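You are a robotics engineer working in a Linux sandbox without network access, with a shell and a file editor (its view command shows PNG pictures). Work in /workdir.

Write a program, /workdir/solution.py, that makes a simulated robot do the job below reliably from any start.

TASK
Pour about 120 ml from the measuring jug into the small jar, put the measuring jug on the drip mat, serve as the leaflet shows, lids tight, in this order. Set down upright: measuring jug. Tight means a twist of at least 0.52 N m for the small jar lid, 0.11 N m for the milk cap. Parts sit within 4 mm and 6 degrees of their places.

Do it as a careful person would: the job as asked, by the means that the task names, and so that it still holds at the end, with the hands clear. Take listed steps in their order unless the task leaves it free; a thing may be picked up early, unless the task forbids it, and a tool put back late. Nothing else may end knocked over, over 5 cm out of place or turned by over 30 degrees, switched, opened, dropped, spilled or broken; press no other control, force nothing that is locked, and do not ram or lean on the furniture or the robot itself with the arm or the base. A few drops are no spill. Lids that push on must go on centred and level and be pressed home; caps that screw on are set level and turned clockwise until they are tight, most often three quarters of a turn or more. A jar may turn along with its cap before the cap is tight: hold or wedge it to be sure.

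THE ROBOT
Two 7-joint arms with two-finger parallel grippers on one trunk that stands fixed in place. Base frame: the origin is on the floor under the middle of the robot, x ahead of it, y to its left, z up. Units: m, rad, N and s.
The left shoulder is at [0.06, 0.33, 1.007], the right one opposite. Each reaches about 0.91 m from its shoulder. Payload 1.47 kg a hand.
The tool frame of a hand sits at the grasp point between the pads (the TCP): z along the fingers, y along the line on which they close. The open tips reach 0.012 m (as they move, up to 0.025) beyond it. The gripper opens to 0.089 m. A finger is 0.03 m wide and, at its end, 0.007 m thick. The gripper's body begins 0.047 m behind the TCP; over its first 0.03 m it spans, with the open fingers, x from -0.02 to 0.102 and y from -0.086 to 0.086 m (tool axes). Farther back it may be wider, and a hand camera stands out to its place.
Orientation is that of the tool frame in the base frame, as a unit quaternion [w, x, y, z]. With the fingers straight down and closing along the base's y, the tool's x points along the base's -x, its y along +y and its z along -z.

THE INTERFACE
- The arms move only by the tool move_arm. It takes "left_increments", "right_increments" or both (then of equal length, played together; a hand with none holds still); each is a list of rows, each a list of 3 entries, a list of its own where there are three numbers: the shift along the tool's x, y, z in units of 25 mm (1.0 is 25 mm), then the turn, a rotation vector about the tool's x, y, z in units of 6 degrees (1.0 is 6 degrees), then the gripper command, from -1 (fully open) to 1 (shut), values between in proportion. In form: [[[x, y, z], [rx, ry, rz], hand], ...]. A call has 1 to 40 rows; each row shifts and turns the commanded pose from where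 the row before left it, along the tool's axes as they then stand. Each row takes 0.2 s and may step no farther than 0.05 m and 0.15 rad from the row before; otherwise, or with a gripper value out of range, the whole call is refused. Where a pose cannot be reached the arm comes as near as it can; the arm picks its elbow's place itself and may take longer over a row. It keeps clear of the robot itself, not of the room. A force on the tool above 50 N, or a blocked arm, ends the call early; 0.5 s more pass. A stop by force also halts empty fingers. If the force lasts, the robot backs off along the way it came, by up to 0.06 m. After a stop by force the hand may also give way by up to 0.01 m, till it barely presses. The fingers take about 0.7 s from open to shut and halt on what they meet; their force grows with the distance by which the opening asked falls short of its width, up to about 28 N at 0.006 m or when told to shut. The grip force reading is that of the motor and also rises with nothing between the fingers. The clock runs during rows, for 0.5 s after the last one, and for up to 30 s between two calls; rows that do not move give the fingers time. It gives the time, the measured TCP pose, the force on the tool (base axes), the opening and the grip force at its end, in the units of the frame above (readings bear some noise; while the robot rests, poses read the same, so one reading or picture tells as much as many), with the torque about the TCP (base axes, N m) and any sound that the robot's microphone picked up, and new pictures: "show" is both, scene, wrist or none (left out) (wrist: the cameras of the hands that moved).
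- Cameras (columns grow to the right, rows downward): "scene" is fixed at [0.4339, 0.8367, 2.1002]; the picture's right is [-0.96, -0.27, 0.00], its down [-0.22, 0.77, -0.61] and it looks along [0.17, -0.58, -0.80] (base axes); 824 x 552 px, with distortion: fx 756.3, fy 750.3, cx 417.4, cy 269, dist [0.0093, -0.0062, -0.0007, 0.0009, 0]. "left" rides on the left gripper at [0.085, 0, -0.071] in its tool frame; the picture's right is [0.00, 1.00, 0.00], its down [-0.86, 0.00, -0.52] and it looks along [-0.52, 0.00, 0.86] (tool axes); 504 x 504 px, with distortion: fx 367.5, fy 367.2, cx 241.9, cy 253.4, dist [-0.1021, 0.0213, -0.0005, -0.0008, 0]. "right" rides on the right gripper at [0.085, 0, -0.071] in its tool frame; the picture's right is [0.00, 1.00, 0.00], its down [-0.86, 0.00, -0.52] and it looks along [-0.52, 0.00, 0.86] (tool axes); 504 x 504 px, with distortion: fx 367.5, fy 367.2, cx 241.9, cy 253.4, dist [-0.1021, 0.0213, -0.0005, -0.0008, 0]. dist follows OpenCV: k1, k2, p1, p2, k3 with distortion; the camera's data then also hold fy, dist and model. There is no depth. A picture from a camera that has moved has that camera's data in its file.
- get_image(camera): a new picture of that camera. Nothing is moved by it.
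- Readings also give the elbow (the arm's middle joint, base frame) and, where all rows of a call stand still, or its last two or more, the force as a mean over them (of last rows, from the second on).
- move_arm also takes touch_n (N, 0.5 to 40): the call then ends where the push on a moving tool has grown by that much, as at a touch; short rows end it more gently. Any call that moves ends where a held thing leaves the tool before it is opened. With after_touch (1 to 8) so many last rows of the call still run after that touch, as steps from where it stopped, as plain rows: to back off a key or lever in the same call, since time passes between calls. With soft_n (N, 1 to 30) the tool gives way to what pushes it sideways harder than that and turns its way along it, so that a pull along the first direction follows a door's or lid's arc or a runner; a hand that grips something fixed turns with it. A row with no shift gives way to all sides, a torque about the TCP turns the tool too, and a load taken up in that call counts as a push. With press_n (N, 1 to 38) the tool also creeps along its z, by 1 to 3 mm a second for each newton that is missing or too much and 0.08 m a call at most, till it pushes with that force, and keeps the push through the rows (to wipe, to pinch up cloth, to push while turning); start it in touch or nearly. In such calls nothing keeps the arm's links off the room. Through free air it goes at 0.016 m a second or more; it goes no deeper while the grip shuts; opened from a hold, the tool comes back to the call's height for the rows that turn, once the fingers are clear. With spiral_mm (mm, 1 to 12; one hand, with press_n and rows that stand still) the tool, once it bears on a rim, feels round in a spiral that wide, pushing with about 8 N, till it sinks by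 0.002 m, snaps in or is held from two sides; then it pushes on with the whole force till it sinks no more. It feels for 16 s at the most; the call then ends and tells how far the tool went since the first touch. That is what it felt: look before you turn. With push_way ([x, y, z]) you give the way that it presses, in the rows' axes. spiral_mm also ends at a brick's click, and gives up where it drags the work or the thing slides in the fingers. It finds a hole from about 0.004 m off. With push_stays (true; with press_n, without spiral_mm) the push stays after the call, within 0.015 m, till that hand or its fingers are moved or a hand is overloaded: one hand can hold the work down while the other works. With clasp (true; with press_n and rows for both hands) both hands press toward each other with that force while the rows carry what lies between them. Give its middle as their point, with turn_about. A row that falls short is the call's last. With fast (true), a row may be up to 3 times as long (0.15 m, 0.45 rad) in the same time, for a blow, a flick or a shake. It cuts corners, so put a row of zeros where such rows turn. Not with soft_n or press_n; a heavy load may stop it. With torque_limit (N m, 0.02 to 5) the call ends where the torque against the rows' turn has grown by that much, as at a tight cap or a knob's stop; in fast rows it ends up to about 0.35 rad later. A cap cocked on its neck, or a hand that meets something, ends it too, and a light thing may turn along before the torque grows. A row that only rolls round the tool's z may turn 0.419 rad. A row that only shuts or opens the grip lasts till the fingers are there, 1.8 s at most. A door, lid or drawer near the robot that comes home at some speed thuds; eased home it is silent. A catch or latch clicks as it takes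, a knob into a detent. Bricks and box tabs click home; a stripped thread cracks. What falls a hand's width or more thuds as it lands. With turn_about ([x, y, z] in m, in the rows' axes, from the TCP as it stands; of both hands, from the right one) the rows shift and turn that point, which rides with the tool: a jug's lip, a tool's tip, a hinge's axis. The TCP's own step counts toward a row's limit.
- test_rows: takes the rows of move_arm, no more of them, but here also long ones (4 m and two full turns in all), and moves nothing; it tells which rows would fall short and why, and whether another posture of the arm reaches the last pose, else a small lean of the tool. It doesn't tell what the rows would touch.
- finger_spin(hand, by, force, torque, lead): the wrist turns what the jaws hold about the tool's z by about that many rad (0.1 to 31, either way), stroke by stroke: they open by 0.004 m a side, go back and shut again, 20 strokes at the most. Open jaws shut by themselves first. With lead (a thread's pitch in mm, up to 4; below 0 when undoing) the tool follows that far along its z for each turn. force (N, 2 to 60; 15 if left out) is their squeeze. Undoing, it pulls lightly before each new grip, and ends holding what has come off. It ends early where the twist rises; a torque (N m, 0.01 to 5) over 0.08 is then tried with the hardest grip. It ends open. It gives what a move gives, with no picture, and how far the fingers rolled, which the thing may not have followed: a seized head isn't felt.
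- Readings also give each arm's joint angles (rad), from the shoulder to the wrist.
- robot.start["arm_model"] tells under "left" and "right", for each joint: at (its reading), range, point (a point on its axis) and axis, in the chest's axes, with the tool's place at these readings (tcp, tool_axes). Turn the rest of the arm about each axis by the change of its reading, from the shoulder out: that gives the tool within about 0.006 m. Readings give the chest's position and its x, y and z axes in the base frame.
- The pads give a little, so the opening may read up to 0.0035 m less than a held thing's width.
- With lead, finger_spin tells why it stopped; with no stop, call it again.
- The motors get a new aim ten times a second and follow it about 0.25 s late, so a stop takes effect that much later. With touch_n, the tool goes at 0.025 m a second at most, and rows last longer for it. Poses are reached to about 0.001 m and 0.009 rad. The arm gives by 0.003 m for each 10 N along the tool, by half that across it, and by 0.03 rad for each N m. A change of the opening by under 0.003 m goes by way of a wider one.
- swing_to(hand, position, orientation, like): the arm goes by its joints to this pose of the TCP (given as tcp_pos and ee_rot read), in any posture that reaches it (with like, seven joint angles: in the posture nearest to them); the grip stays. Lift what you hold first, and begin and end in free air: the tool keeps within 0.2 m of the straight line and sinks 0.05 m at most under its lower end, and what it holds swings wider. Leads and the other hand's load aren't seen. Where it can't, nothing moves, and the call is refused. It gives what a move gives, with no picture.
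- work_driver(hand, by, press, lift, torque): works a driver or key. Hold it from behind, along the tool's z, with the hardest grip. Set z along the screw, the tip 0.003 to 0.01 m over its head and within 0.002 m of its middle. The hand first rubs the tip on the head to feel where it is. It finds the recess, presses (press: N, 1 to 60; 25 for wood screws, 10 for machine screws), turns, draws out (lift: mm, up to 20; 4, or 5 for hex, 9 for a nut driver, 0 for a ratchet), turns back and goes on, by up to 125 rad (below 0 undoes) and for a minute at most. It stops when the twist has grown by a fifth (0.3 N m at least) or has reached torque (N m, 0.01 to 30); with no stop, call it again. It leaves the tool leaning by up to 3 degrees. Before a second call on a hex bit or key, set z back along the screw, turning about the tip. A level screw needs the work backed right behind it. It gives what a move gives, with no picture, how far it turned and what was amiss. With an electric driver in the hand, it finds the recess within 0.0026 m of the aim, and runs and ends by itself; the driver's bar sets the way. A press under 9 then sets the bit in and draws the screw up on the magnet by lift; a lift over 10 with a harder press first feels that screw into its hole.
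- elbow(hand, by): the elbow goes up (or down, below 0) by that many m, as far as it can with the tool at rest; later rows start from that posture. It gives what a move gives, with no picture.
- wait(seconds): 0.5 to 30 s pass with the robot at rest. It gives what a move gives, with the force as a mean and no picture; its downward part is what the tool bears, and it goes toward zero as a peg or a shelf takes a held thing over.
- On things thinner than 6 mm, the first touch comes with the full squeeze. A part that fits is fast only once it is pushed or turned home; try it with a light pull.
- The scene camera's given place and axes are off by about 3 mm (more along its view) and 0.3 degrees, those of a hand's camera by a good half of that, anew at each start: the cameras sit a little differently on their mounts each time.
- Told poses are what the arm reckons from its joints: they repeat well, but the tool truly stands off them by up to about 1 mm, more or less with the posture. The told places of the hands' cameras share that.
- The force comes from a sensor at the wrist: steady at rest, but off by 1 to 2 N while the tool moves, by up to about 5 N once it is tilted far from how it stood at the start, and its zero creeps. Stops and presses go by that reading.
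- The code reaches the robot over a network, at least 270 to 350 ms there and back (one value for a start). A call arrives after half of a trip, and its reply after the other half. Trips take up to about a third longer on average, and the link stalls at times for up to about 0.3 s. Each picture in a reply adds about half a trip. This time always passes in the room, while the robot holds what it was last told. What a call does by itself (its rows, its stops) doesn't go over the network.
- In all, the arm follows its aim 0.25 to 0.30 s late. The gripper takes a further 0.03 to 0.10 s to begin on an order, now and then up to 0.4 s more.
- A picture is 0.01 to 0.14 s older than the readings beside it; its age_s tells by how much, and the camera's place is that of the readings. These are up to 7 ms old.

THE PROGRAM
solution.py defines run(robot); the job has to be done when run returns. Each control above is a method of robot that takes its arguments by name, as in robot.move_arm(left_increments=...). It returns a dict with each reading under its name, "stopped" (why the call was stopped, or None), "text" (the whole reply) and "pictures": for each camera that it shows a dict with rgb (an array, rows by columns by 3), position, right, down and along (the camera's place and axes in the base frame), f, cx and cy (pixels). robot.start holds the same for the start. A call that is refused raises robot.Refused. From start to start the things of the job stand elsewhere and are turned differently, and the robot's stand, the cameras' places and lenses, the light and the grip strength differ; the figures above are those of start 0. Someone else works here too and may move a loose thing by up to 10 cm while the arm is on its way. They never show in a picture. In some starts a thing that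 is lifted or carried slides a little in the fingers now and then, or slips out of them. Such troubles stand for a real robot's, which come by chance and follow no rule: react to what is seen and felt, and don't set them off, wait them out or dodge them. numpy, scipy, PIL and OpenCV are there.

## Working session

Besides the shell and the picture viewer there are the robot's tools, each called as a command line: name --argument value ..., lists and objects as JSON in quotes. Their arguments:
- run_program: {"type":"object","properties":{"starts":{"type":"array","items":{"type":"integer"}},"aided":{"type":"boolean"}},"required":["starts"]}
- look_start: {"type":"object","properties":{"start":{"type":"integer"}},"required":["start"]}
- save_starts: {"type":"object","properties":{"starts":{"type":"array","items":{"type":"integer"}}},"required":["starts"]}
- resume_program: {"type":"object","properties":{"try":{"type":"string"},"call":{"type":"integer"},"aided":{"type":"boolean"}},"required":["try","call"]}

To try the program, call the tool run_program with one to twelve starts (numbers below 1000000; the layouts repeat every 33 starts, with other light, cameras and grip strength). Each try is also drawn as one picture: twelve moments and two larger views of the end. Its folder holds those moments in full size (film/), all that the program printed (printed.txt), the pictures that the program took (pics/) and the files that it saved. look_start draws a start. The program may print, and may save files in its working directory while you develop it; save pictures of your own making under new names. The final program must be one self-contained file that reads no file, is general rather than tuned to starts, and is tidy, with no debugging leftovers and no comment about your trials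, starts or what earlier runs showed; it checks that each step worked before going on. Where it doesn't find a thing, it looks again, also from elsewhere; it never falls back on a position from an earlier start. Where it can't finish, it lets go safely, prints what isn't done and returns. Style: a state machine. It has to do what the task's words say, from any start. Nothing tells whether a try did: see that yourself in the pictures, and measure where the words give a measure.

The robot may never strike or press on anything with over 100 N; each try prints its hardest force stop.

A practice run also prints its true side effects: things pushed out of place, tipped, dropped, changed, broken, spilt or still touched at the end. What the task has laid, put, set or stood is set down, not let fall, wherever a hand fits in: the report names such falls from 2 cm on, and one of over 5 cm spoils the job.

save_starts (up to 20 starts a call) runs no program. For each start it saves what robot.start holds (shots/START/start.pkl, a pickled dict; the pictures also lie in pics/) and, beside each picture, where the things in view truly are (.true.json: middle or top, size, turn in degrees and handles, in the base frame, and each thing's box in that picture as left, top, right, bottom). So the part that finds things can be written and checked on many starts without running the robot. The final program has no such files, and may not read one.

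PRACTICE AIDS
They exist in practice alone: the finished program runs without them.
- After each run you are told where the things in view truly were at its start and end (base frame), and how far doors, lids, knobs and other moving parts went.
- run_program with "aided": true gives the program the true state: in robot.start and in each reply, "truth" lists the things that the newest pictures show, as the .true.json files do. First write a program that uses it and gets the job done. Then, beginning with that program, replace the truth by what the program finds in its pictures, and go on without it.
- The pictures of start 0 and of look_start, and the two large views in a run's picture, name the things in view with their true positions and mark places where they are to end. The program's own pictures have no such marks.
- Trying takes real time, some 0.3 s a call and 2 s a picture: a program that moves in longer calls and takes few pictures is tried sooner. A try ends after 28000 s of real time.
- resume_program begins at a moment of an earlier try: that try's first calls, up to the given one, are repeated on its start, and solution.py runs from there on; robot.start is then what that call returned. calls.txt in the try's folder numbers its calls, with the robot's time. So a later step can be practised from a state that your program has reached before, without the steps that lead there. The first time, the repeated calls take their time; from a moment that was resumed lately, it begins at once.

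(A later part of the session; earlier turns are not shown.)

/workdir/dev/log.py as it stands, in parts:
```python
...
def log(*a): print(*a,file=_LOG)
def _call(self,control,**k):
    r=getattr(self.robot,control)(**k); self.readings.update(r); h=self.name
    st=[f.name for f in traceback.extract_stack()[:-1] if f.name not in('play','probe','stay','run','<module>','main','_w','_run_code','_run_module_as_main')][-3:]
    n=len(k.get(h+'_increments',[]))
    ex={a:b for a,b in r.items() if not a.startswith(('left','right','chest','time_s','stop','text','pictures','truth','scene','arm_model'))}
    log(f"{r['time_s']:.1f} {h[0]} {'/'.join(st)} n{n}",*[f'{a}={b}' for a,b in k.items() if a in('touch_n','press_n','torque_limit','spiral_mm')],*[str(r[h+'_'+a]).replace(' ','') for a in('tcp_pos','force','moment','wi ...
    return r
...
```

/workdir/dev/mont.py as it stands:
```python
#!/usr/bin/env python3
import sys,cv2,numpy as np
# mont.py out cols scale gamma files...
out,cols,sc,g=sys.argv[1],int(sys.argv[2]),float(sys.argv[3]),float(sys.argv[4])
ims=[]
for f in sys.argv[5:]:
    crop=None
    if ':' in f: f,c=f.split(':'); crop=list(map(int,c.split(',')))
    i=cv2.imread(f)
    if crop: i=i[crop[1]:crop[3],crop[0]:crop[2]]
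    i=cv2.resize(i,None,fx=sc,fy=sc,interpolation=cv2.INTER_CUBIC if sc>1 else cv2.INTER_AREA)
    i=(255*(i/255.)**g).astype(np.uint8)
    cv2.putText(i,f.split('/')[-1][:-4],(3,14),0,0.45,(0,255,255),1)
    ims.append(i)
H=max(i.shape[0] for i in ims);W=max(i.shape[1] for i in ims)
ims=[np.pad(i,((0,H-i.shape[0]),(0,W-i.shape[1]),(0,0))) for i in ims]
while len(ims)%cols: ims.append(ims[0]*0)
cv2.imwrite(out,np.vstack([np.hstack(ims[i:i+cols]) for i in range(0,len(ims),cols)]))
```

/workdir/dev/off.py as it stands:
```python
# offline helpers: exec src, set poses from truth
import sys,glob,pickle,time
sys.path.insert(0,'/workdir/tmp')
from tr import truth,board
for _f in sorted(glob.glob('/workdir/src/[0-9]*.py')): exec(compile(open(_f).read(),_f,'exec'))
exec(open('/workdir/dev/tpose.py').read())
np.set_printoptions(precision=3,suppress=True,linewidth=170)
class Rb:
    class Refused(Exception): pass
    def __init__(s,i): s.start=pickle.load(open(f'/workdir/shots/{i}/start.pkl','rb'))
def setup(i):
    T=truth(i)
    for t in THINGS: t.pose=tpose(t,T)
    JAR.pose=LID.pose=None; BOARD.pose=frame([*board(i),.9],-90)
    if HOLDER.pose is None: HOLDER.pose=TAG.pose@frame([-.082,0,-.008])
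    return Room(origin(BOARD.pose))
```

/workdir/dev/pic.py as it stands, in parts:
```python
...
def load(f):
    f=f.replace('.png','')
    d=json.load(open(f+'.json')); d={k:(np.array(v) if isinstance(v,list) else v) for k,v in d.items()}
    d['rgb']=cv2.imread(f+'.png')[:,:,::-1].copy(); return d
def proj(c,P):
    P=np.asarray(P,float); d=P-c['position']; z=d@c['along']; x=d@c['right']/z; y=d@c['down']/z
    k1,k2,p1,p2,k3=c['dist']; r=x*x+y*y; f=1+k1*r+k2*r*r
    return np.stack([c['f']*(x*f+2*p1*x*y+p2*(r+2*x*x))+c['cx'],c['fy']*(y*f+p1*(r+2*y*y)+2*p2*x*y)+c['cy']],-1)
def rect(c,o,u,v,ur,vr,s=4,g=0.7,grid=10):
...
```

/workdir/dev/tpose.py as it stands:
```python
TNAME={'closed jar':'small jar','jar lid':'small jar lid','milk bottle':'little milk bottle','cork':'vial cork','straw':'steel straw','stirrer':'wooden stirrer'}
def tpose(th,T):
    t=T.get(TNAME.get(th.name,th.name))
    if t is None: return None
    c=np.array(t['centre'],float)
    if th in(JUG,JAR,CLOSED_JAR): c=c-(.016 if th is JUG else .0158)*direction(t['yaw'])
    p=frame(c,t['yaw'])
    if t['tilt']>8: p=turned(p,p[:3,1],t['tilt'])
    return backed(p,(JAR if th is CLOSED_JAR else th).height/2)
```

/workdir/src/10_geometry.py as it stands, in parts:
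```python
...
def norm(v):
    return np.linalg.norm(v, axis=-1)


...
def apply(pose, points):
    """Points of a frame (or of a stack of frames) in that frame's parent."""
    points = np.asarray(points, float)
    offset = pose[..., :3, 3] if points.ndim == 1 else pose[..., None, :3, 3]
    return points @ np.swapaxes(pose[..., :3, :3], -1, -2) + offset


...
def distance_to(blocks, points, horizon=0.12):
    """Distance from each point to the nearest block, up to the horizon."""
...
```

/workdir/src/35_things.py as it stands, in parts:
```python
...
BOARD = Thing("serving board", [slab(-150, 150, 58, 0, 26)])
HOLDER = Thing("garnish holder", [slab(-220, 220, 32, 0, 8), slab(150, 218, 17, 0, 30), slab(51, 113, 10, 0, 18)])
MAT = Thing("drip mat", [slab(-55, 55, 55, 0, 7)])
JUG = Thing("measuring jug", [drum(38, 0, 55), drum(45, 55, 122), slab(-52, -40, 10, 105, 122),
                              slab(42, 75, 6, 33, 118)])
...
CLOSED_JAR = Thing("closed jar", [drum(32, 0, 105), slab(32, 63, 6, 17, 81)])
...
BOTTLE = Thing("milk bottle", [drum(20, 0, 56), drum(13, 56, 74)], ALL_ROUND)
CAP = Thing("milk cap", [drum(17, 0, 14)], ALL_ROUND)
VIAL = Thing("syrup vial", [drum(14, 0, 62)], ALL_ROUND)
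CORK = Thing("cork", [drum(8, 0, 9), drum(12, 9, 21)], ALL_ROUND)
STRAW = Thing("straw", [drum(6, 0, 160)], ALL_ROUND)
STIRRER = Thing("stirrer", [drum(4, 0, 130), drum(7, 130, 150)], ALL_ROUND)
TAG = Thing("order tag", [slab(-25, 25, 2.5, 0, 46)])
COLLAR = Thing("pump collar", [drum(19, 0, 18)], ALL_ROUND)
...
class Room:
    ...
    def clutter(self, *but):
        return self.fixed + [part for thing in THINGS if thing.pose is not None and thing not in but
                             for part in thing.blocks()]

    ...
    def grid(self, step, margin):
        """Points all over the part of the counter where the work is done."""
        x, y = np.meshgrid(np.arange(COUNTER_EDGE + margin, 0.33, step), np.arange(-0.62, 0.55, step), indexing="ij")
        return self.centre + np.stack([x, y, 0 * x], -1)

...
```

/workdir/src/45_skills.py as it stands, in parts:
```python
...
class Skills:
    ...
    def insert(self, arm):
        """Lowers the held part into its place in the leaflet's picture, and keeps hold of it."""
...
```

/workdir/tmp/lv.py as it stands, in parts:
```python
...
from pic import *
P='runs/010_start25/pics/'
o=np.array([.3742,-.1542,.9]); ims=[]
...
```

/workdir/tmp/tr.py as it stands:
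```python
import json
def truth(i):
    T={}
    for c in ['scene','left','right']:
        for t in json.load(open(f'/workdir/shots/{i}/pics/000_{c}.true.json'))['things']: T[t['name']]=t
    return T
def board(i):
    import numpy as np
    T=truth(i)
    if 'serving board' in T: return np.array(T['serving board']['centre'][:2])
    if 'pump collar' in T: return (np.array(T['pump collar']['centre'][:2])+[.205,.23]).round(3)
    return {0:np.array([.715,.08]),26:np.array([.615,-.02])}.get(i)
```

View /workdir/tmp/m.png

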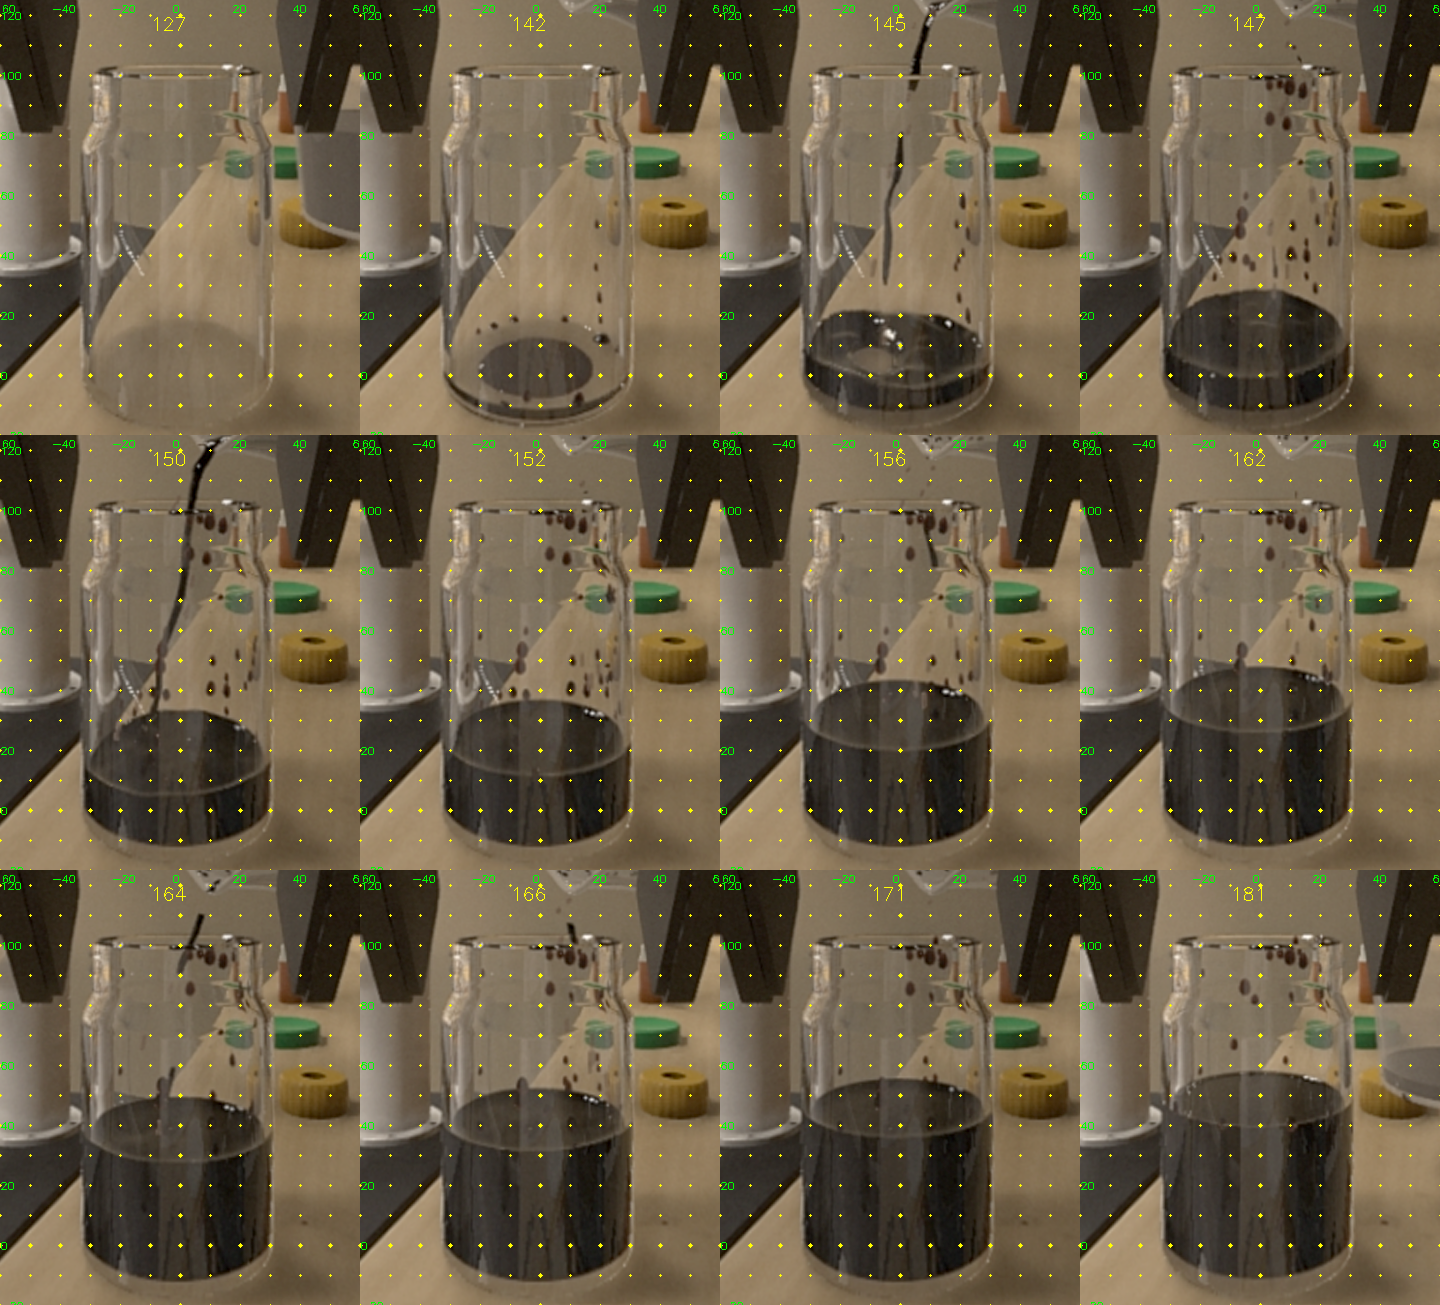

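```bash
cd /workdir && grep -n -e 'PIC' -e heading -e 'TRUE measuring' runs/010_start25/log.txt | sed -n '8,16p;40,56p' | cut -c1-260; cat > tmp/lv2.py <<'EOF'
import sys; sys.path.insert(0,'dev')
from pic import *
P='runs/010_start25/'
def jug(n):
    t=[t for t in json.load(open(P+f'truth{n:03d}.json')) if t['name']=='measuring jug'][0]; a=np.radians(t['yaw']); print(t)
    return np.array(t['centre'])-[.016*np.cos(a),.016*np.sin(a),.061]
ims=[]
for n,k,cam in ((127,10,'right'),(181,35,'right'),(116,8,'left'),(189,37,'left')):
    o=jug(k); c=load(P+f'pics/{n}_{cam}'); d=o-c['position']; print(d); d[2]=0; d/=np.linalg.norm(d); u=np.cross(d,[0,0,1])
    im=rect(c,o,u,[0,0,1],(-50,50),(-30,125),s=3.6); cv2.putText(im,str(n),(150,30),0,.6,(0,255,255)); ims.append(im)
cv2.imwrite('tmp/m.png',np.hstack(ims))
EOF
python3 tmp/lv2.py
```

```text
69:PIC 8 left
70:   TRUE measuring jug ([0.78, 0.071, 0.961], 102.0, 0)  
77:heading 225 jar [ 0.3742 -0.1542  0.9   ] hold [[-0.5751, 0.0002, 0.8181, -0.0249], [-0.0023, 1.0, -0.0018, 0.0], [-0.8181, -0.0029, -0.5751, 0.1139], [0.0, 0.0, 0.0, 1.0]]
78:PIC 9 left
79:   TRUE measuring jug ([0.454, -0.076, 1.0], 46.0, 1)  
82:PIC 10 right
86:PIC 11 right
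87:   TRUE measuring jug ([0.446, -0.083, 1.046], 46.0, 56)  
91:PIC 12 right
152:PIC 29 right
153:   TRUE measuring jug ([0.435, -0.095, 1.069], 48.0, 78)  
157:PIC 30 right
160:PIC 31 right
161:   TRUE measuring jug ([0.432, -0.096, 1.07], 48.0, 81)  
165:PIC 32 right
166:PIC 33 left
169:PIC 34 left
170:PIC 35 right
173:PIC 36 left
174:   TRUE measuring jug ([0.594, 0.02, 1.012], 75.0, 1)  
180:PIC 37 left
181:   TRUE measuring jug ([0.593, 0.02, 0.965], 75.0, 0)  
185:PIC 38 left
193:PIC 39 left
202:PIC 40 left
207:PIC 41 left
{'name': 'measuring jug', 'centre': [0.454, -0.075, 1.0], 'size': [0.117, 0.085, 0.122], 'yaw': 46.0, 'tilt': 1, 'foot_top_z': [0.938, 1.062], 'handles': [[0.491, -0.038, 1.014]]}
[ 0.01488547  0.27269056 -0.0779    ]
{'name': 'measuring jug', 'centre': [0.454, -0.075, 1.001], 'size': [0.117, 0.085, 0.122], 'yaw': 45.0, 'tilt': 1, 'foot_top_z': [0.939, 1.063], 'handles': [[0.491, -0.037, 1.015]]}
[ 0.01468629  0.27298629 -0.0769    ]
{'name': 'measuring jug', 'centre': [0.78, 0.071, 0.961], 'size': [0.117, 0.085, 0.122], 'yaw': 102.0, 'tilt': 0, 'foot_top_z': [0.9, 1.022], 'handles': [[0.769, 0.122, 0.974]]}
[ 0.02792659 -0.13205036 -0.23      ]
{'name': 'measuring jug', 'centre': [0.593, 0.02, 0.965], 'size': [0.117, 0.085, 0.122], 'yaw': 75.0, 'tilt': 0, 'foot_top_z': [0.904, 1.026], 'handles': [[0.607, 0.071, 0.978]]}
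[-0.0352411  -0.13275481 -0.2284    ]
```

View /workdir/tmp/m.png

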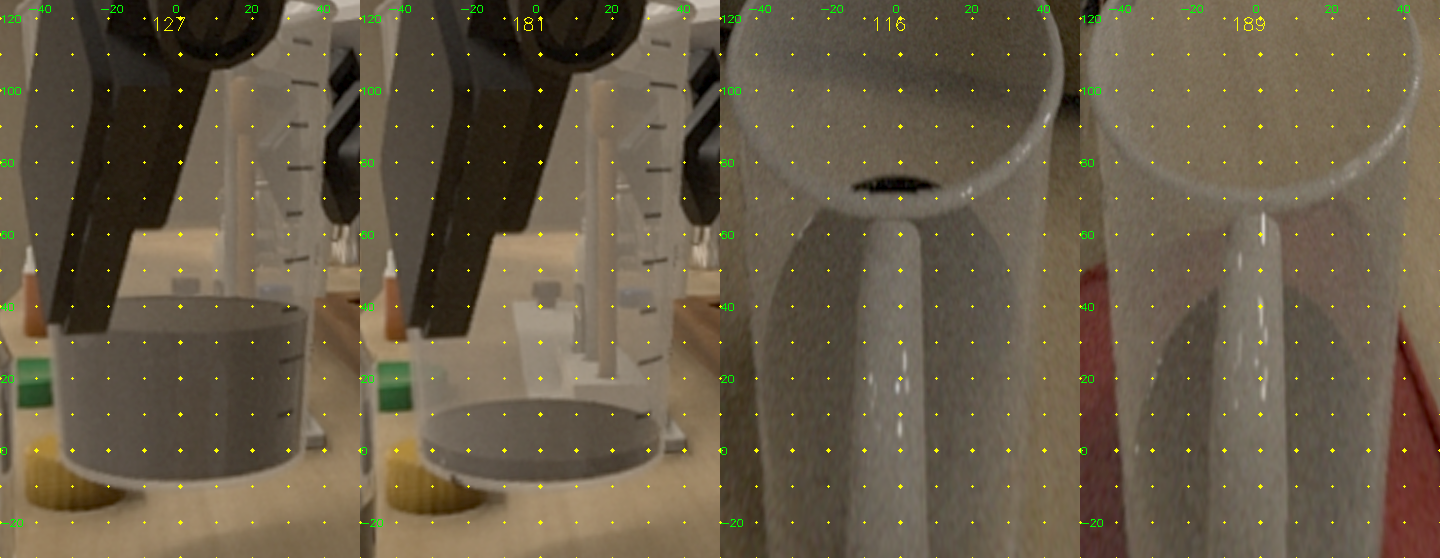

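```bash
cd /workdir
ls runs/008_start15/pics | grep png | tr '\n' ' '; echo; ls runs/008_start25/pics | grep png | tr '\n' ' '; ls runs; P=runs/008_start15/pics; python3 dev/mont.py tmp/m.png 3 1 1 $(ls $P/*.png | head -6)
```

```text
000_left.png 000_right.png 000_scene.png 004_left.png 006_left.png 008_left.png 014_right.png 016_right.png 018_right.png 024_left.png 032_left.png 039_left.png 044_left.png 053_left.png 062_left.png 073_left.png 084_left.png 096_left.png 098_left.png 100_left.png 103_left.png 105_left.png 107_left.png 109_left.png 112_left.png 114_left.png 124_right.png 131_right.png 141_right.png 144_right.png 151_right.png 158_right.png 172_right.png 175_right.png 182_right.png 188_right.png 192_right.png 198_right.png 205_right.png 208_right.png 215_right.png 223_right.png 
000_left.png 000_right.png 000_scene.png 004_left.png 006_left.png 009_left.png 014_right.png 017_right.png 019_right.png 025_right.png 033_right.png 039_right.png 044_right.png 053_left.png 067_right.png 082_left.png 003_start0
004_start11
005_start0
005_start3
006_start10
006_start11
006_start15
006_start44
006_start7
007_start11
007_start15
007_start23
007_start44
007_start48
007_start81
008_start15
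008_start25
009_start25
010_start25
```

View /workdir/tmp/m.png

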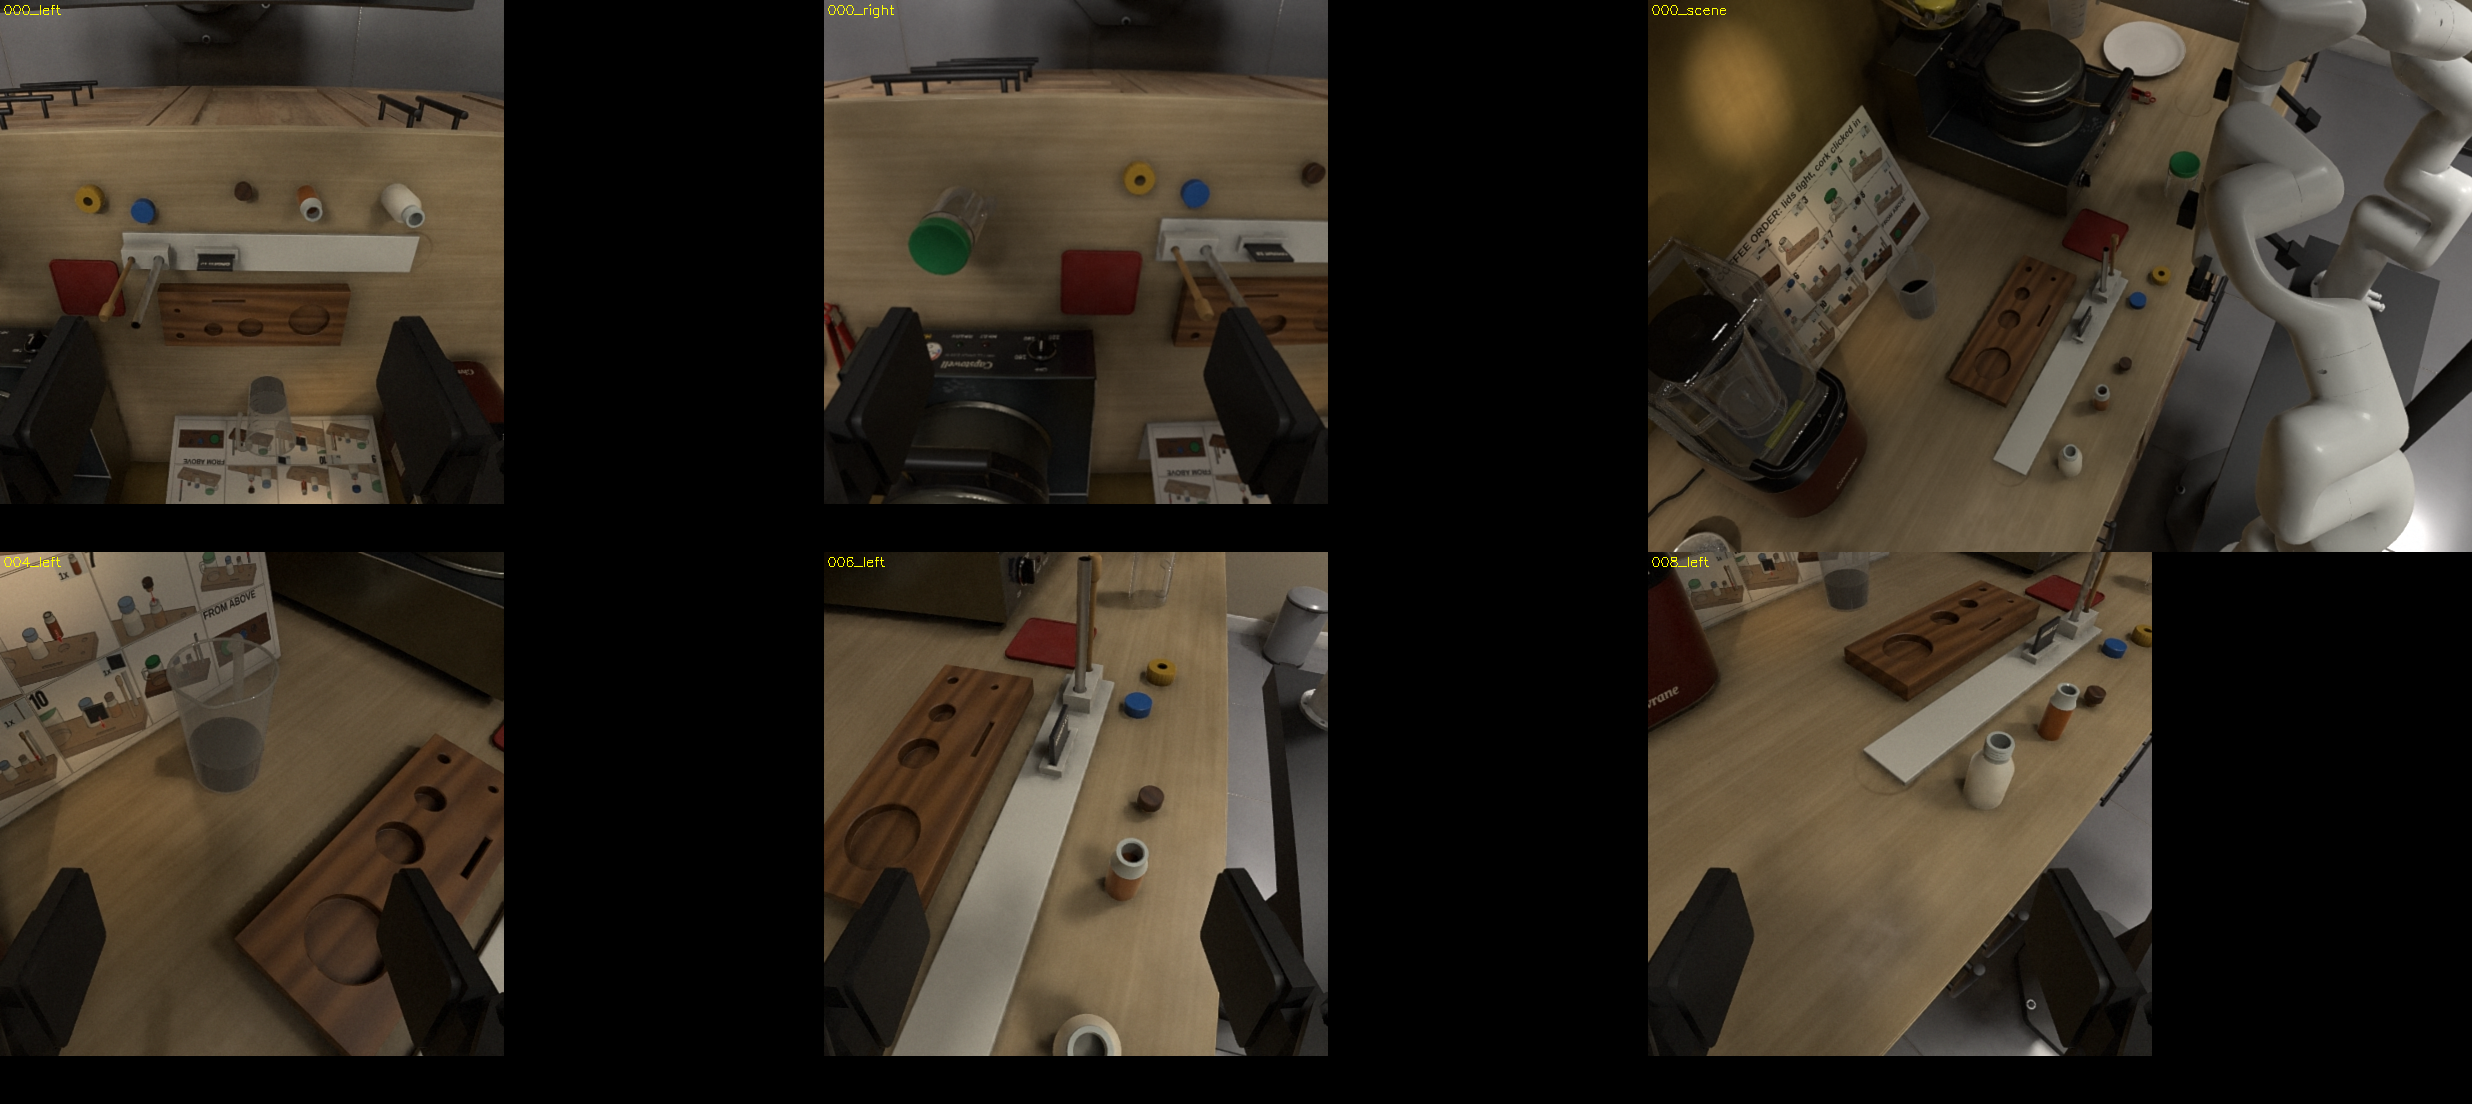

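```bash
cd /workdir && cat > tmp/col.py <<'EOF'
exec(open('/workdir/dev/off.py').read())
sys.path.insert(0,'dev'); from pic import proj
from collections import defaultdict
D=defaultdict(list); W=defaultdict(list)
for i in range(33):
    room=setup(i); st=Rb(i).start
    for cam,c in st['pictures'].items():
        c={k:(np.array(v) if isinstance(v,list) else v) for k,v in c.items()}
        vis={t['name'] for t in __import__('json').load(open(f'shots/{i}/pics/000_{cam}.true.json'))['things']}
        L=np.log(cv2.GaussianBlur(c['rgb'].astype(np.float32),(0,0),1.2)+6)
        def at(P):
            p=np.round(proj(c,np.atleast_2d(P))).astype(int); ok=(p>=0).all(1)&(p[:,0]<L.shape[1])&(p[:,1]<(L.shape[0] if cam=='scene' else 310+194*(abs(p[:,0]-250)<110)))
            return L[p[ok,1],p[ok,0]]
        g=room.grid(.02,.02).reshape(-1,3); g=g[distance_to(room.clutter(),g)>.03]; w=np.median(at(g),0); W[cam=='scene'].append(w)
        for name,t,p in [('board',BOARD,(-.03,-.03,.026)),('holder',HOLDER,(.02,0,.008)),('mat',MAT,(0,0,.004)),('jug',JUG,(0,0,.015)),('lid',CLOSED_JAR,(0,0,.104)),('collar',COLLAR,(.012,0,.017)),('vial',VIAL,(0,0,.006)),('cap',CAP,(0,0,.012)),('bottle',BOTTLE,(0,0,.018)),('cork',CORK,(0,0,.016)),('tag',TAG,(0,0,.02)),('straw',STRAW,(0,0,.12)),('stirrer',STIRRER,(0,0,.14))]:
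            if t.pose is None or not t.upright or TNAME.get(t.name,t.name) not in vis: continue
            v=at(apply(t.pose,p))
            if len(v): r,gg,b=v[0]-w; D[name].append((r-gg,b-gg,(r+gg+b)/3))
for k,w in W.items(): w=np.array(w); print(k,[np.percentile(x,[0,50,100]).round(2) for x in (w[:,0]-w[:,1],w[:,2]-w[:,1],w.mean(1))])
import matplotlib; matplotlib.use('Agg'); import matplotlib.pyplot as plt
f,ax=plt.subplots(1,2,figsize=(14,6))
for j,(k,v) in enumerate(D.items()):
    v=np.array(v); print(k,len(v),*np.percentile(v,[10,50,90],axis=0).T.round(2))
    ax[0].plot(v[:,0],v[:,1],'.x'[j>9],label=k); ax[1].plot(v[:,0],v[:,2],'.x'[j>9])
ax[0].legend(); ax[0].grid(); ax[1].grid(); plt.tight_layout(); plt.savefig('tmp/m.png',dpi=85)
EOF
python3 tmp/col.py
```

```text
True [array([0.09, 0.15, 0.21]), array([-0.42, -0.33, -0.27]), array([4.07, 4.27, 4.74])]
False [array([0.1 , 0.15, 0.28]), array([-0.45, -0.32, -0.24]), array([4.1 , 4.33, 4.55])]Traceback (most recent call last):
  File "/workdir/tmp/col.py", line 20, in <module>
    import matplotlib; matplotlib.use('Agg'); import matplotlib.pyplot as plt
    ^^^^^^^^^^^^^^^^^
ModuleNotFoundError: No module named 'matplotlib'
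```

```bash
cd /workdir && python3 - <<'EOF'
s=open('tmp/col.py').read()
s=s[:s.index('import matplotlib')]+'''
for k,v in D.items():
    v=np.array(v); print(k,len(v),*np.percentile(v,[3,15,50,85,97],axis=0).T.round(2))
'''
open('tmp/col.py','w').write(s)
EOF
python3 tmp/col.py; P=runs/008_start15/pics; python3 dev/mont.py tmp/m.png 5 0.6 0.8 $P/024_left.png $P/032_left.png $P/044_left.png $P/053_left.png $P/124_right.png $P/131_right.png $P/144_right.png $P/151_right.png $P/175_right.png $P/182_right.png $P/192_right.png $P/198_right.png $P/208_right.png $P/215_right.png $P/223_right.png
```

```text
True [array([0.09, 0.15, 0.21]), array([-0.42, -0.33, -0.27]), array([4.07, 4.27, 4.74])]
False [array([0.1 , 0.15, 0.28]), array([-0.45, -0.32, -0.24]), array([4.1 , 4.33, 4.55])]
holder 75 [-0.15 -0.14 -0.13 -0.12 -0.11] [0.17 0.2  0.22 0.24 0.26] [0.13 0.28 0.43 0.56 0.63]
mat 85 [0.78 0.84 0.92 0.99 1.04] [-0.02  0.04  0.1   0.14  0.17] [-1.43 -1.25 -1.04 -0.77 -0.58]
jug 76 [-0.12 -0.1  -0.08 -0.07 -0.05] [0.14 0.16 0.19 0.21 0.23] [-0.56 -0.5  -0.39 -0.32 -0.2 ]
lid 56 [-1.29 -1.23 -1.19 -1.14 -1.02] [-0.32 -0.3  -0.27 -0.24 -0.21] [-0.87 -0.78 -0.64 -0.48 -0.37]
vial 61 [-0.09  0.26  0.37  0.43  0.47] [-0.72 -0.62 -0.39 -0.07  0.17] [-0.88 -0.8  -0.55 -0.31  0.21]
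cap 62 [-0.87 -0.84 -0.81 -0.66 -0.47] [0.71 0.77 0.82 0.84 0.86] [-0.64 -0.46 -0.34 -0.24 -0.14]
bottle 55 [-0.14 -0.12 -0.1  -0.08 -0.05] [0.1  0.14 0.18 0.21 0.23] [-0.13  0.18  0.49  0.62  0.72]
cork 72 [0.06 0.09 0.15 0.2  0.22] [-0.17 -0.04  0.02  0.08  0.13] [-1.47 -0.94 -0.79 -0.6  -0.38]
tag 96 [-0.14 -0.12 -0.1  -0.08 -0.03] [0.09 0.17 0.2  0.24 0.29] [-1.21 -0.92 -0.53 -0.11  0.06]
straw 79 [-0.08 -0.06 -0.02  0.04  0.09] [-0.09  0.01  0.07  0.12  0.16] [-0.54 -0.47 -0.25 -0.12 -0.06]
stirrer 72 [0.01 0.09 0.12 0.16 0.2 ] [-0.35 -0.28 -0.21 -0.15 -0.02] [-0.75 -0.54 -0.26  0.03  0.17]
board 15 [0.2  0.22 0.23 0.25 0.27] [-0.28 -0.24 -0.22 -0.18 -0.15] [-0.67 -0.58 -0.54 -0.44 -0.35]
collar 92 [0.03 0.08 0.1  0.12 0.16] [-0.82 -0.76 -0.69 -0.57 -0.16] [-0.97 -0.41 -0.15 -0.05  0.04]
```

View /workdir/tmp/m.png

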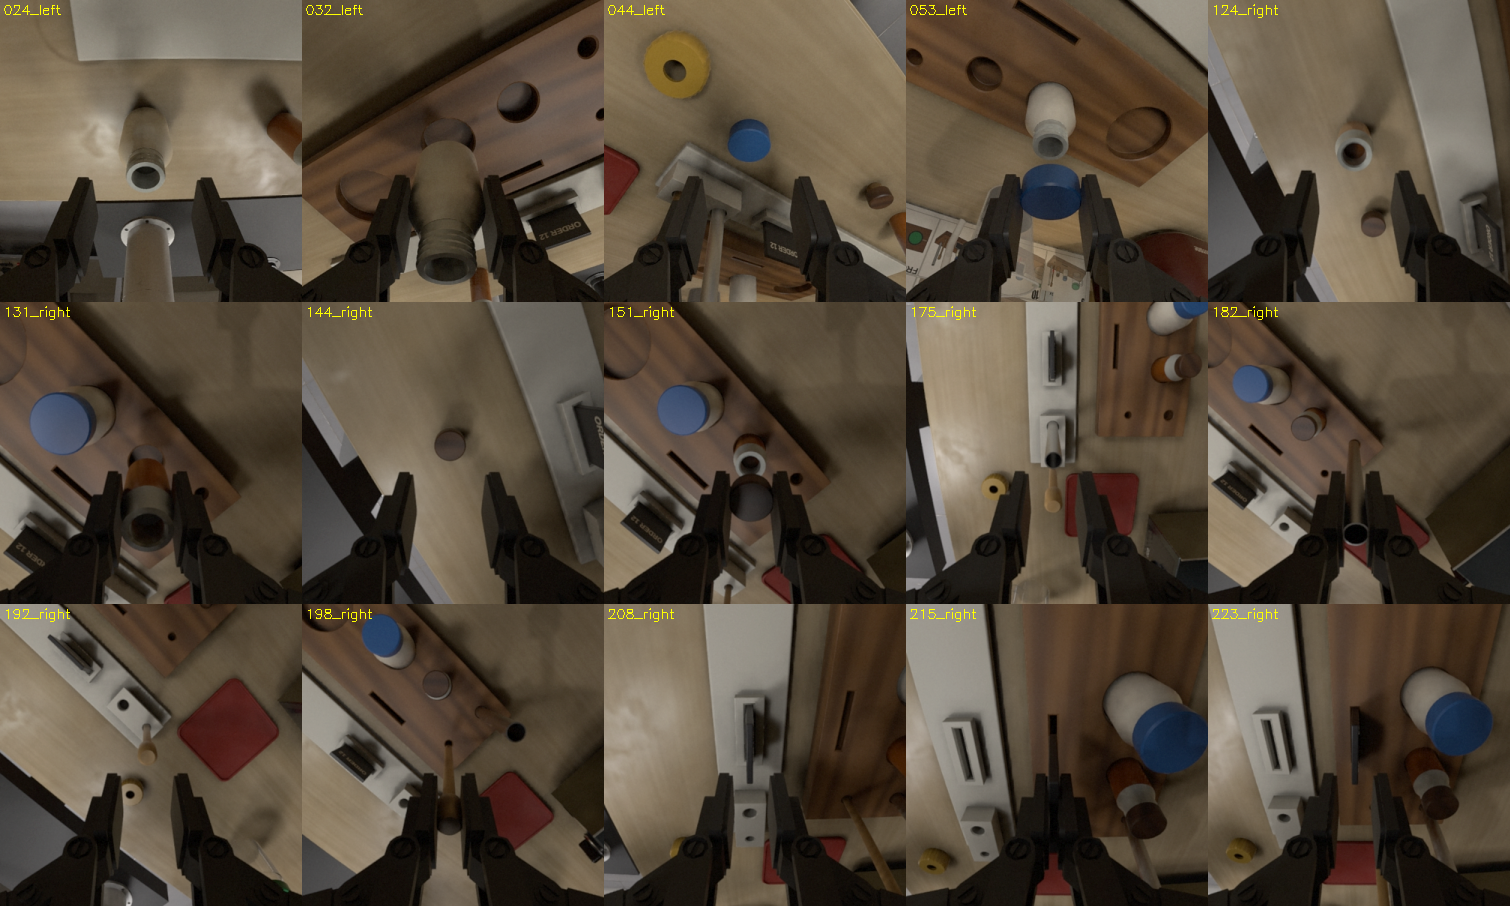

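```bash
cd /workdir && P=runs/010_start25/pics; python3 dev/mont.py tmp/m.png 4 0.75 0.8 runs/008_start25/pics/025_right.png $P/049_right.png $P/116_left.png $P/184_left.png $P/194_left.png $P/202_left.png $P/208_left.png $P/213_left.png $P/220_left.png $P/228_left.png $P/245_left.png $P/251_right.png
```

```text
(no output)
```

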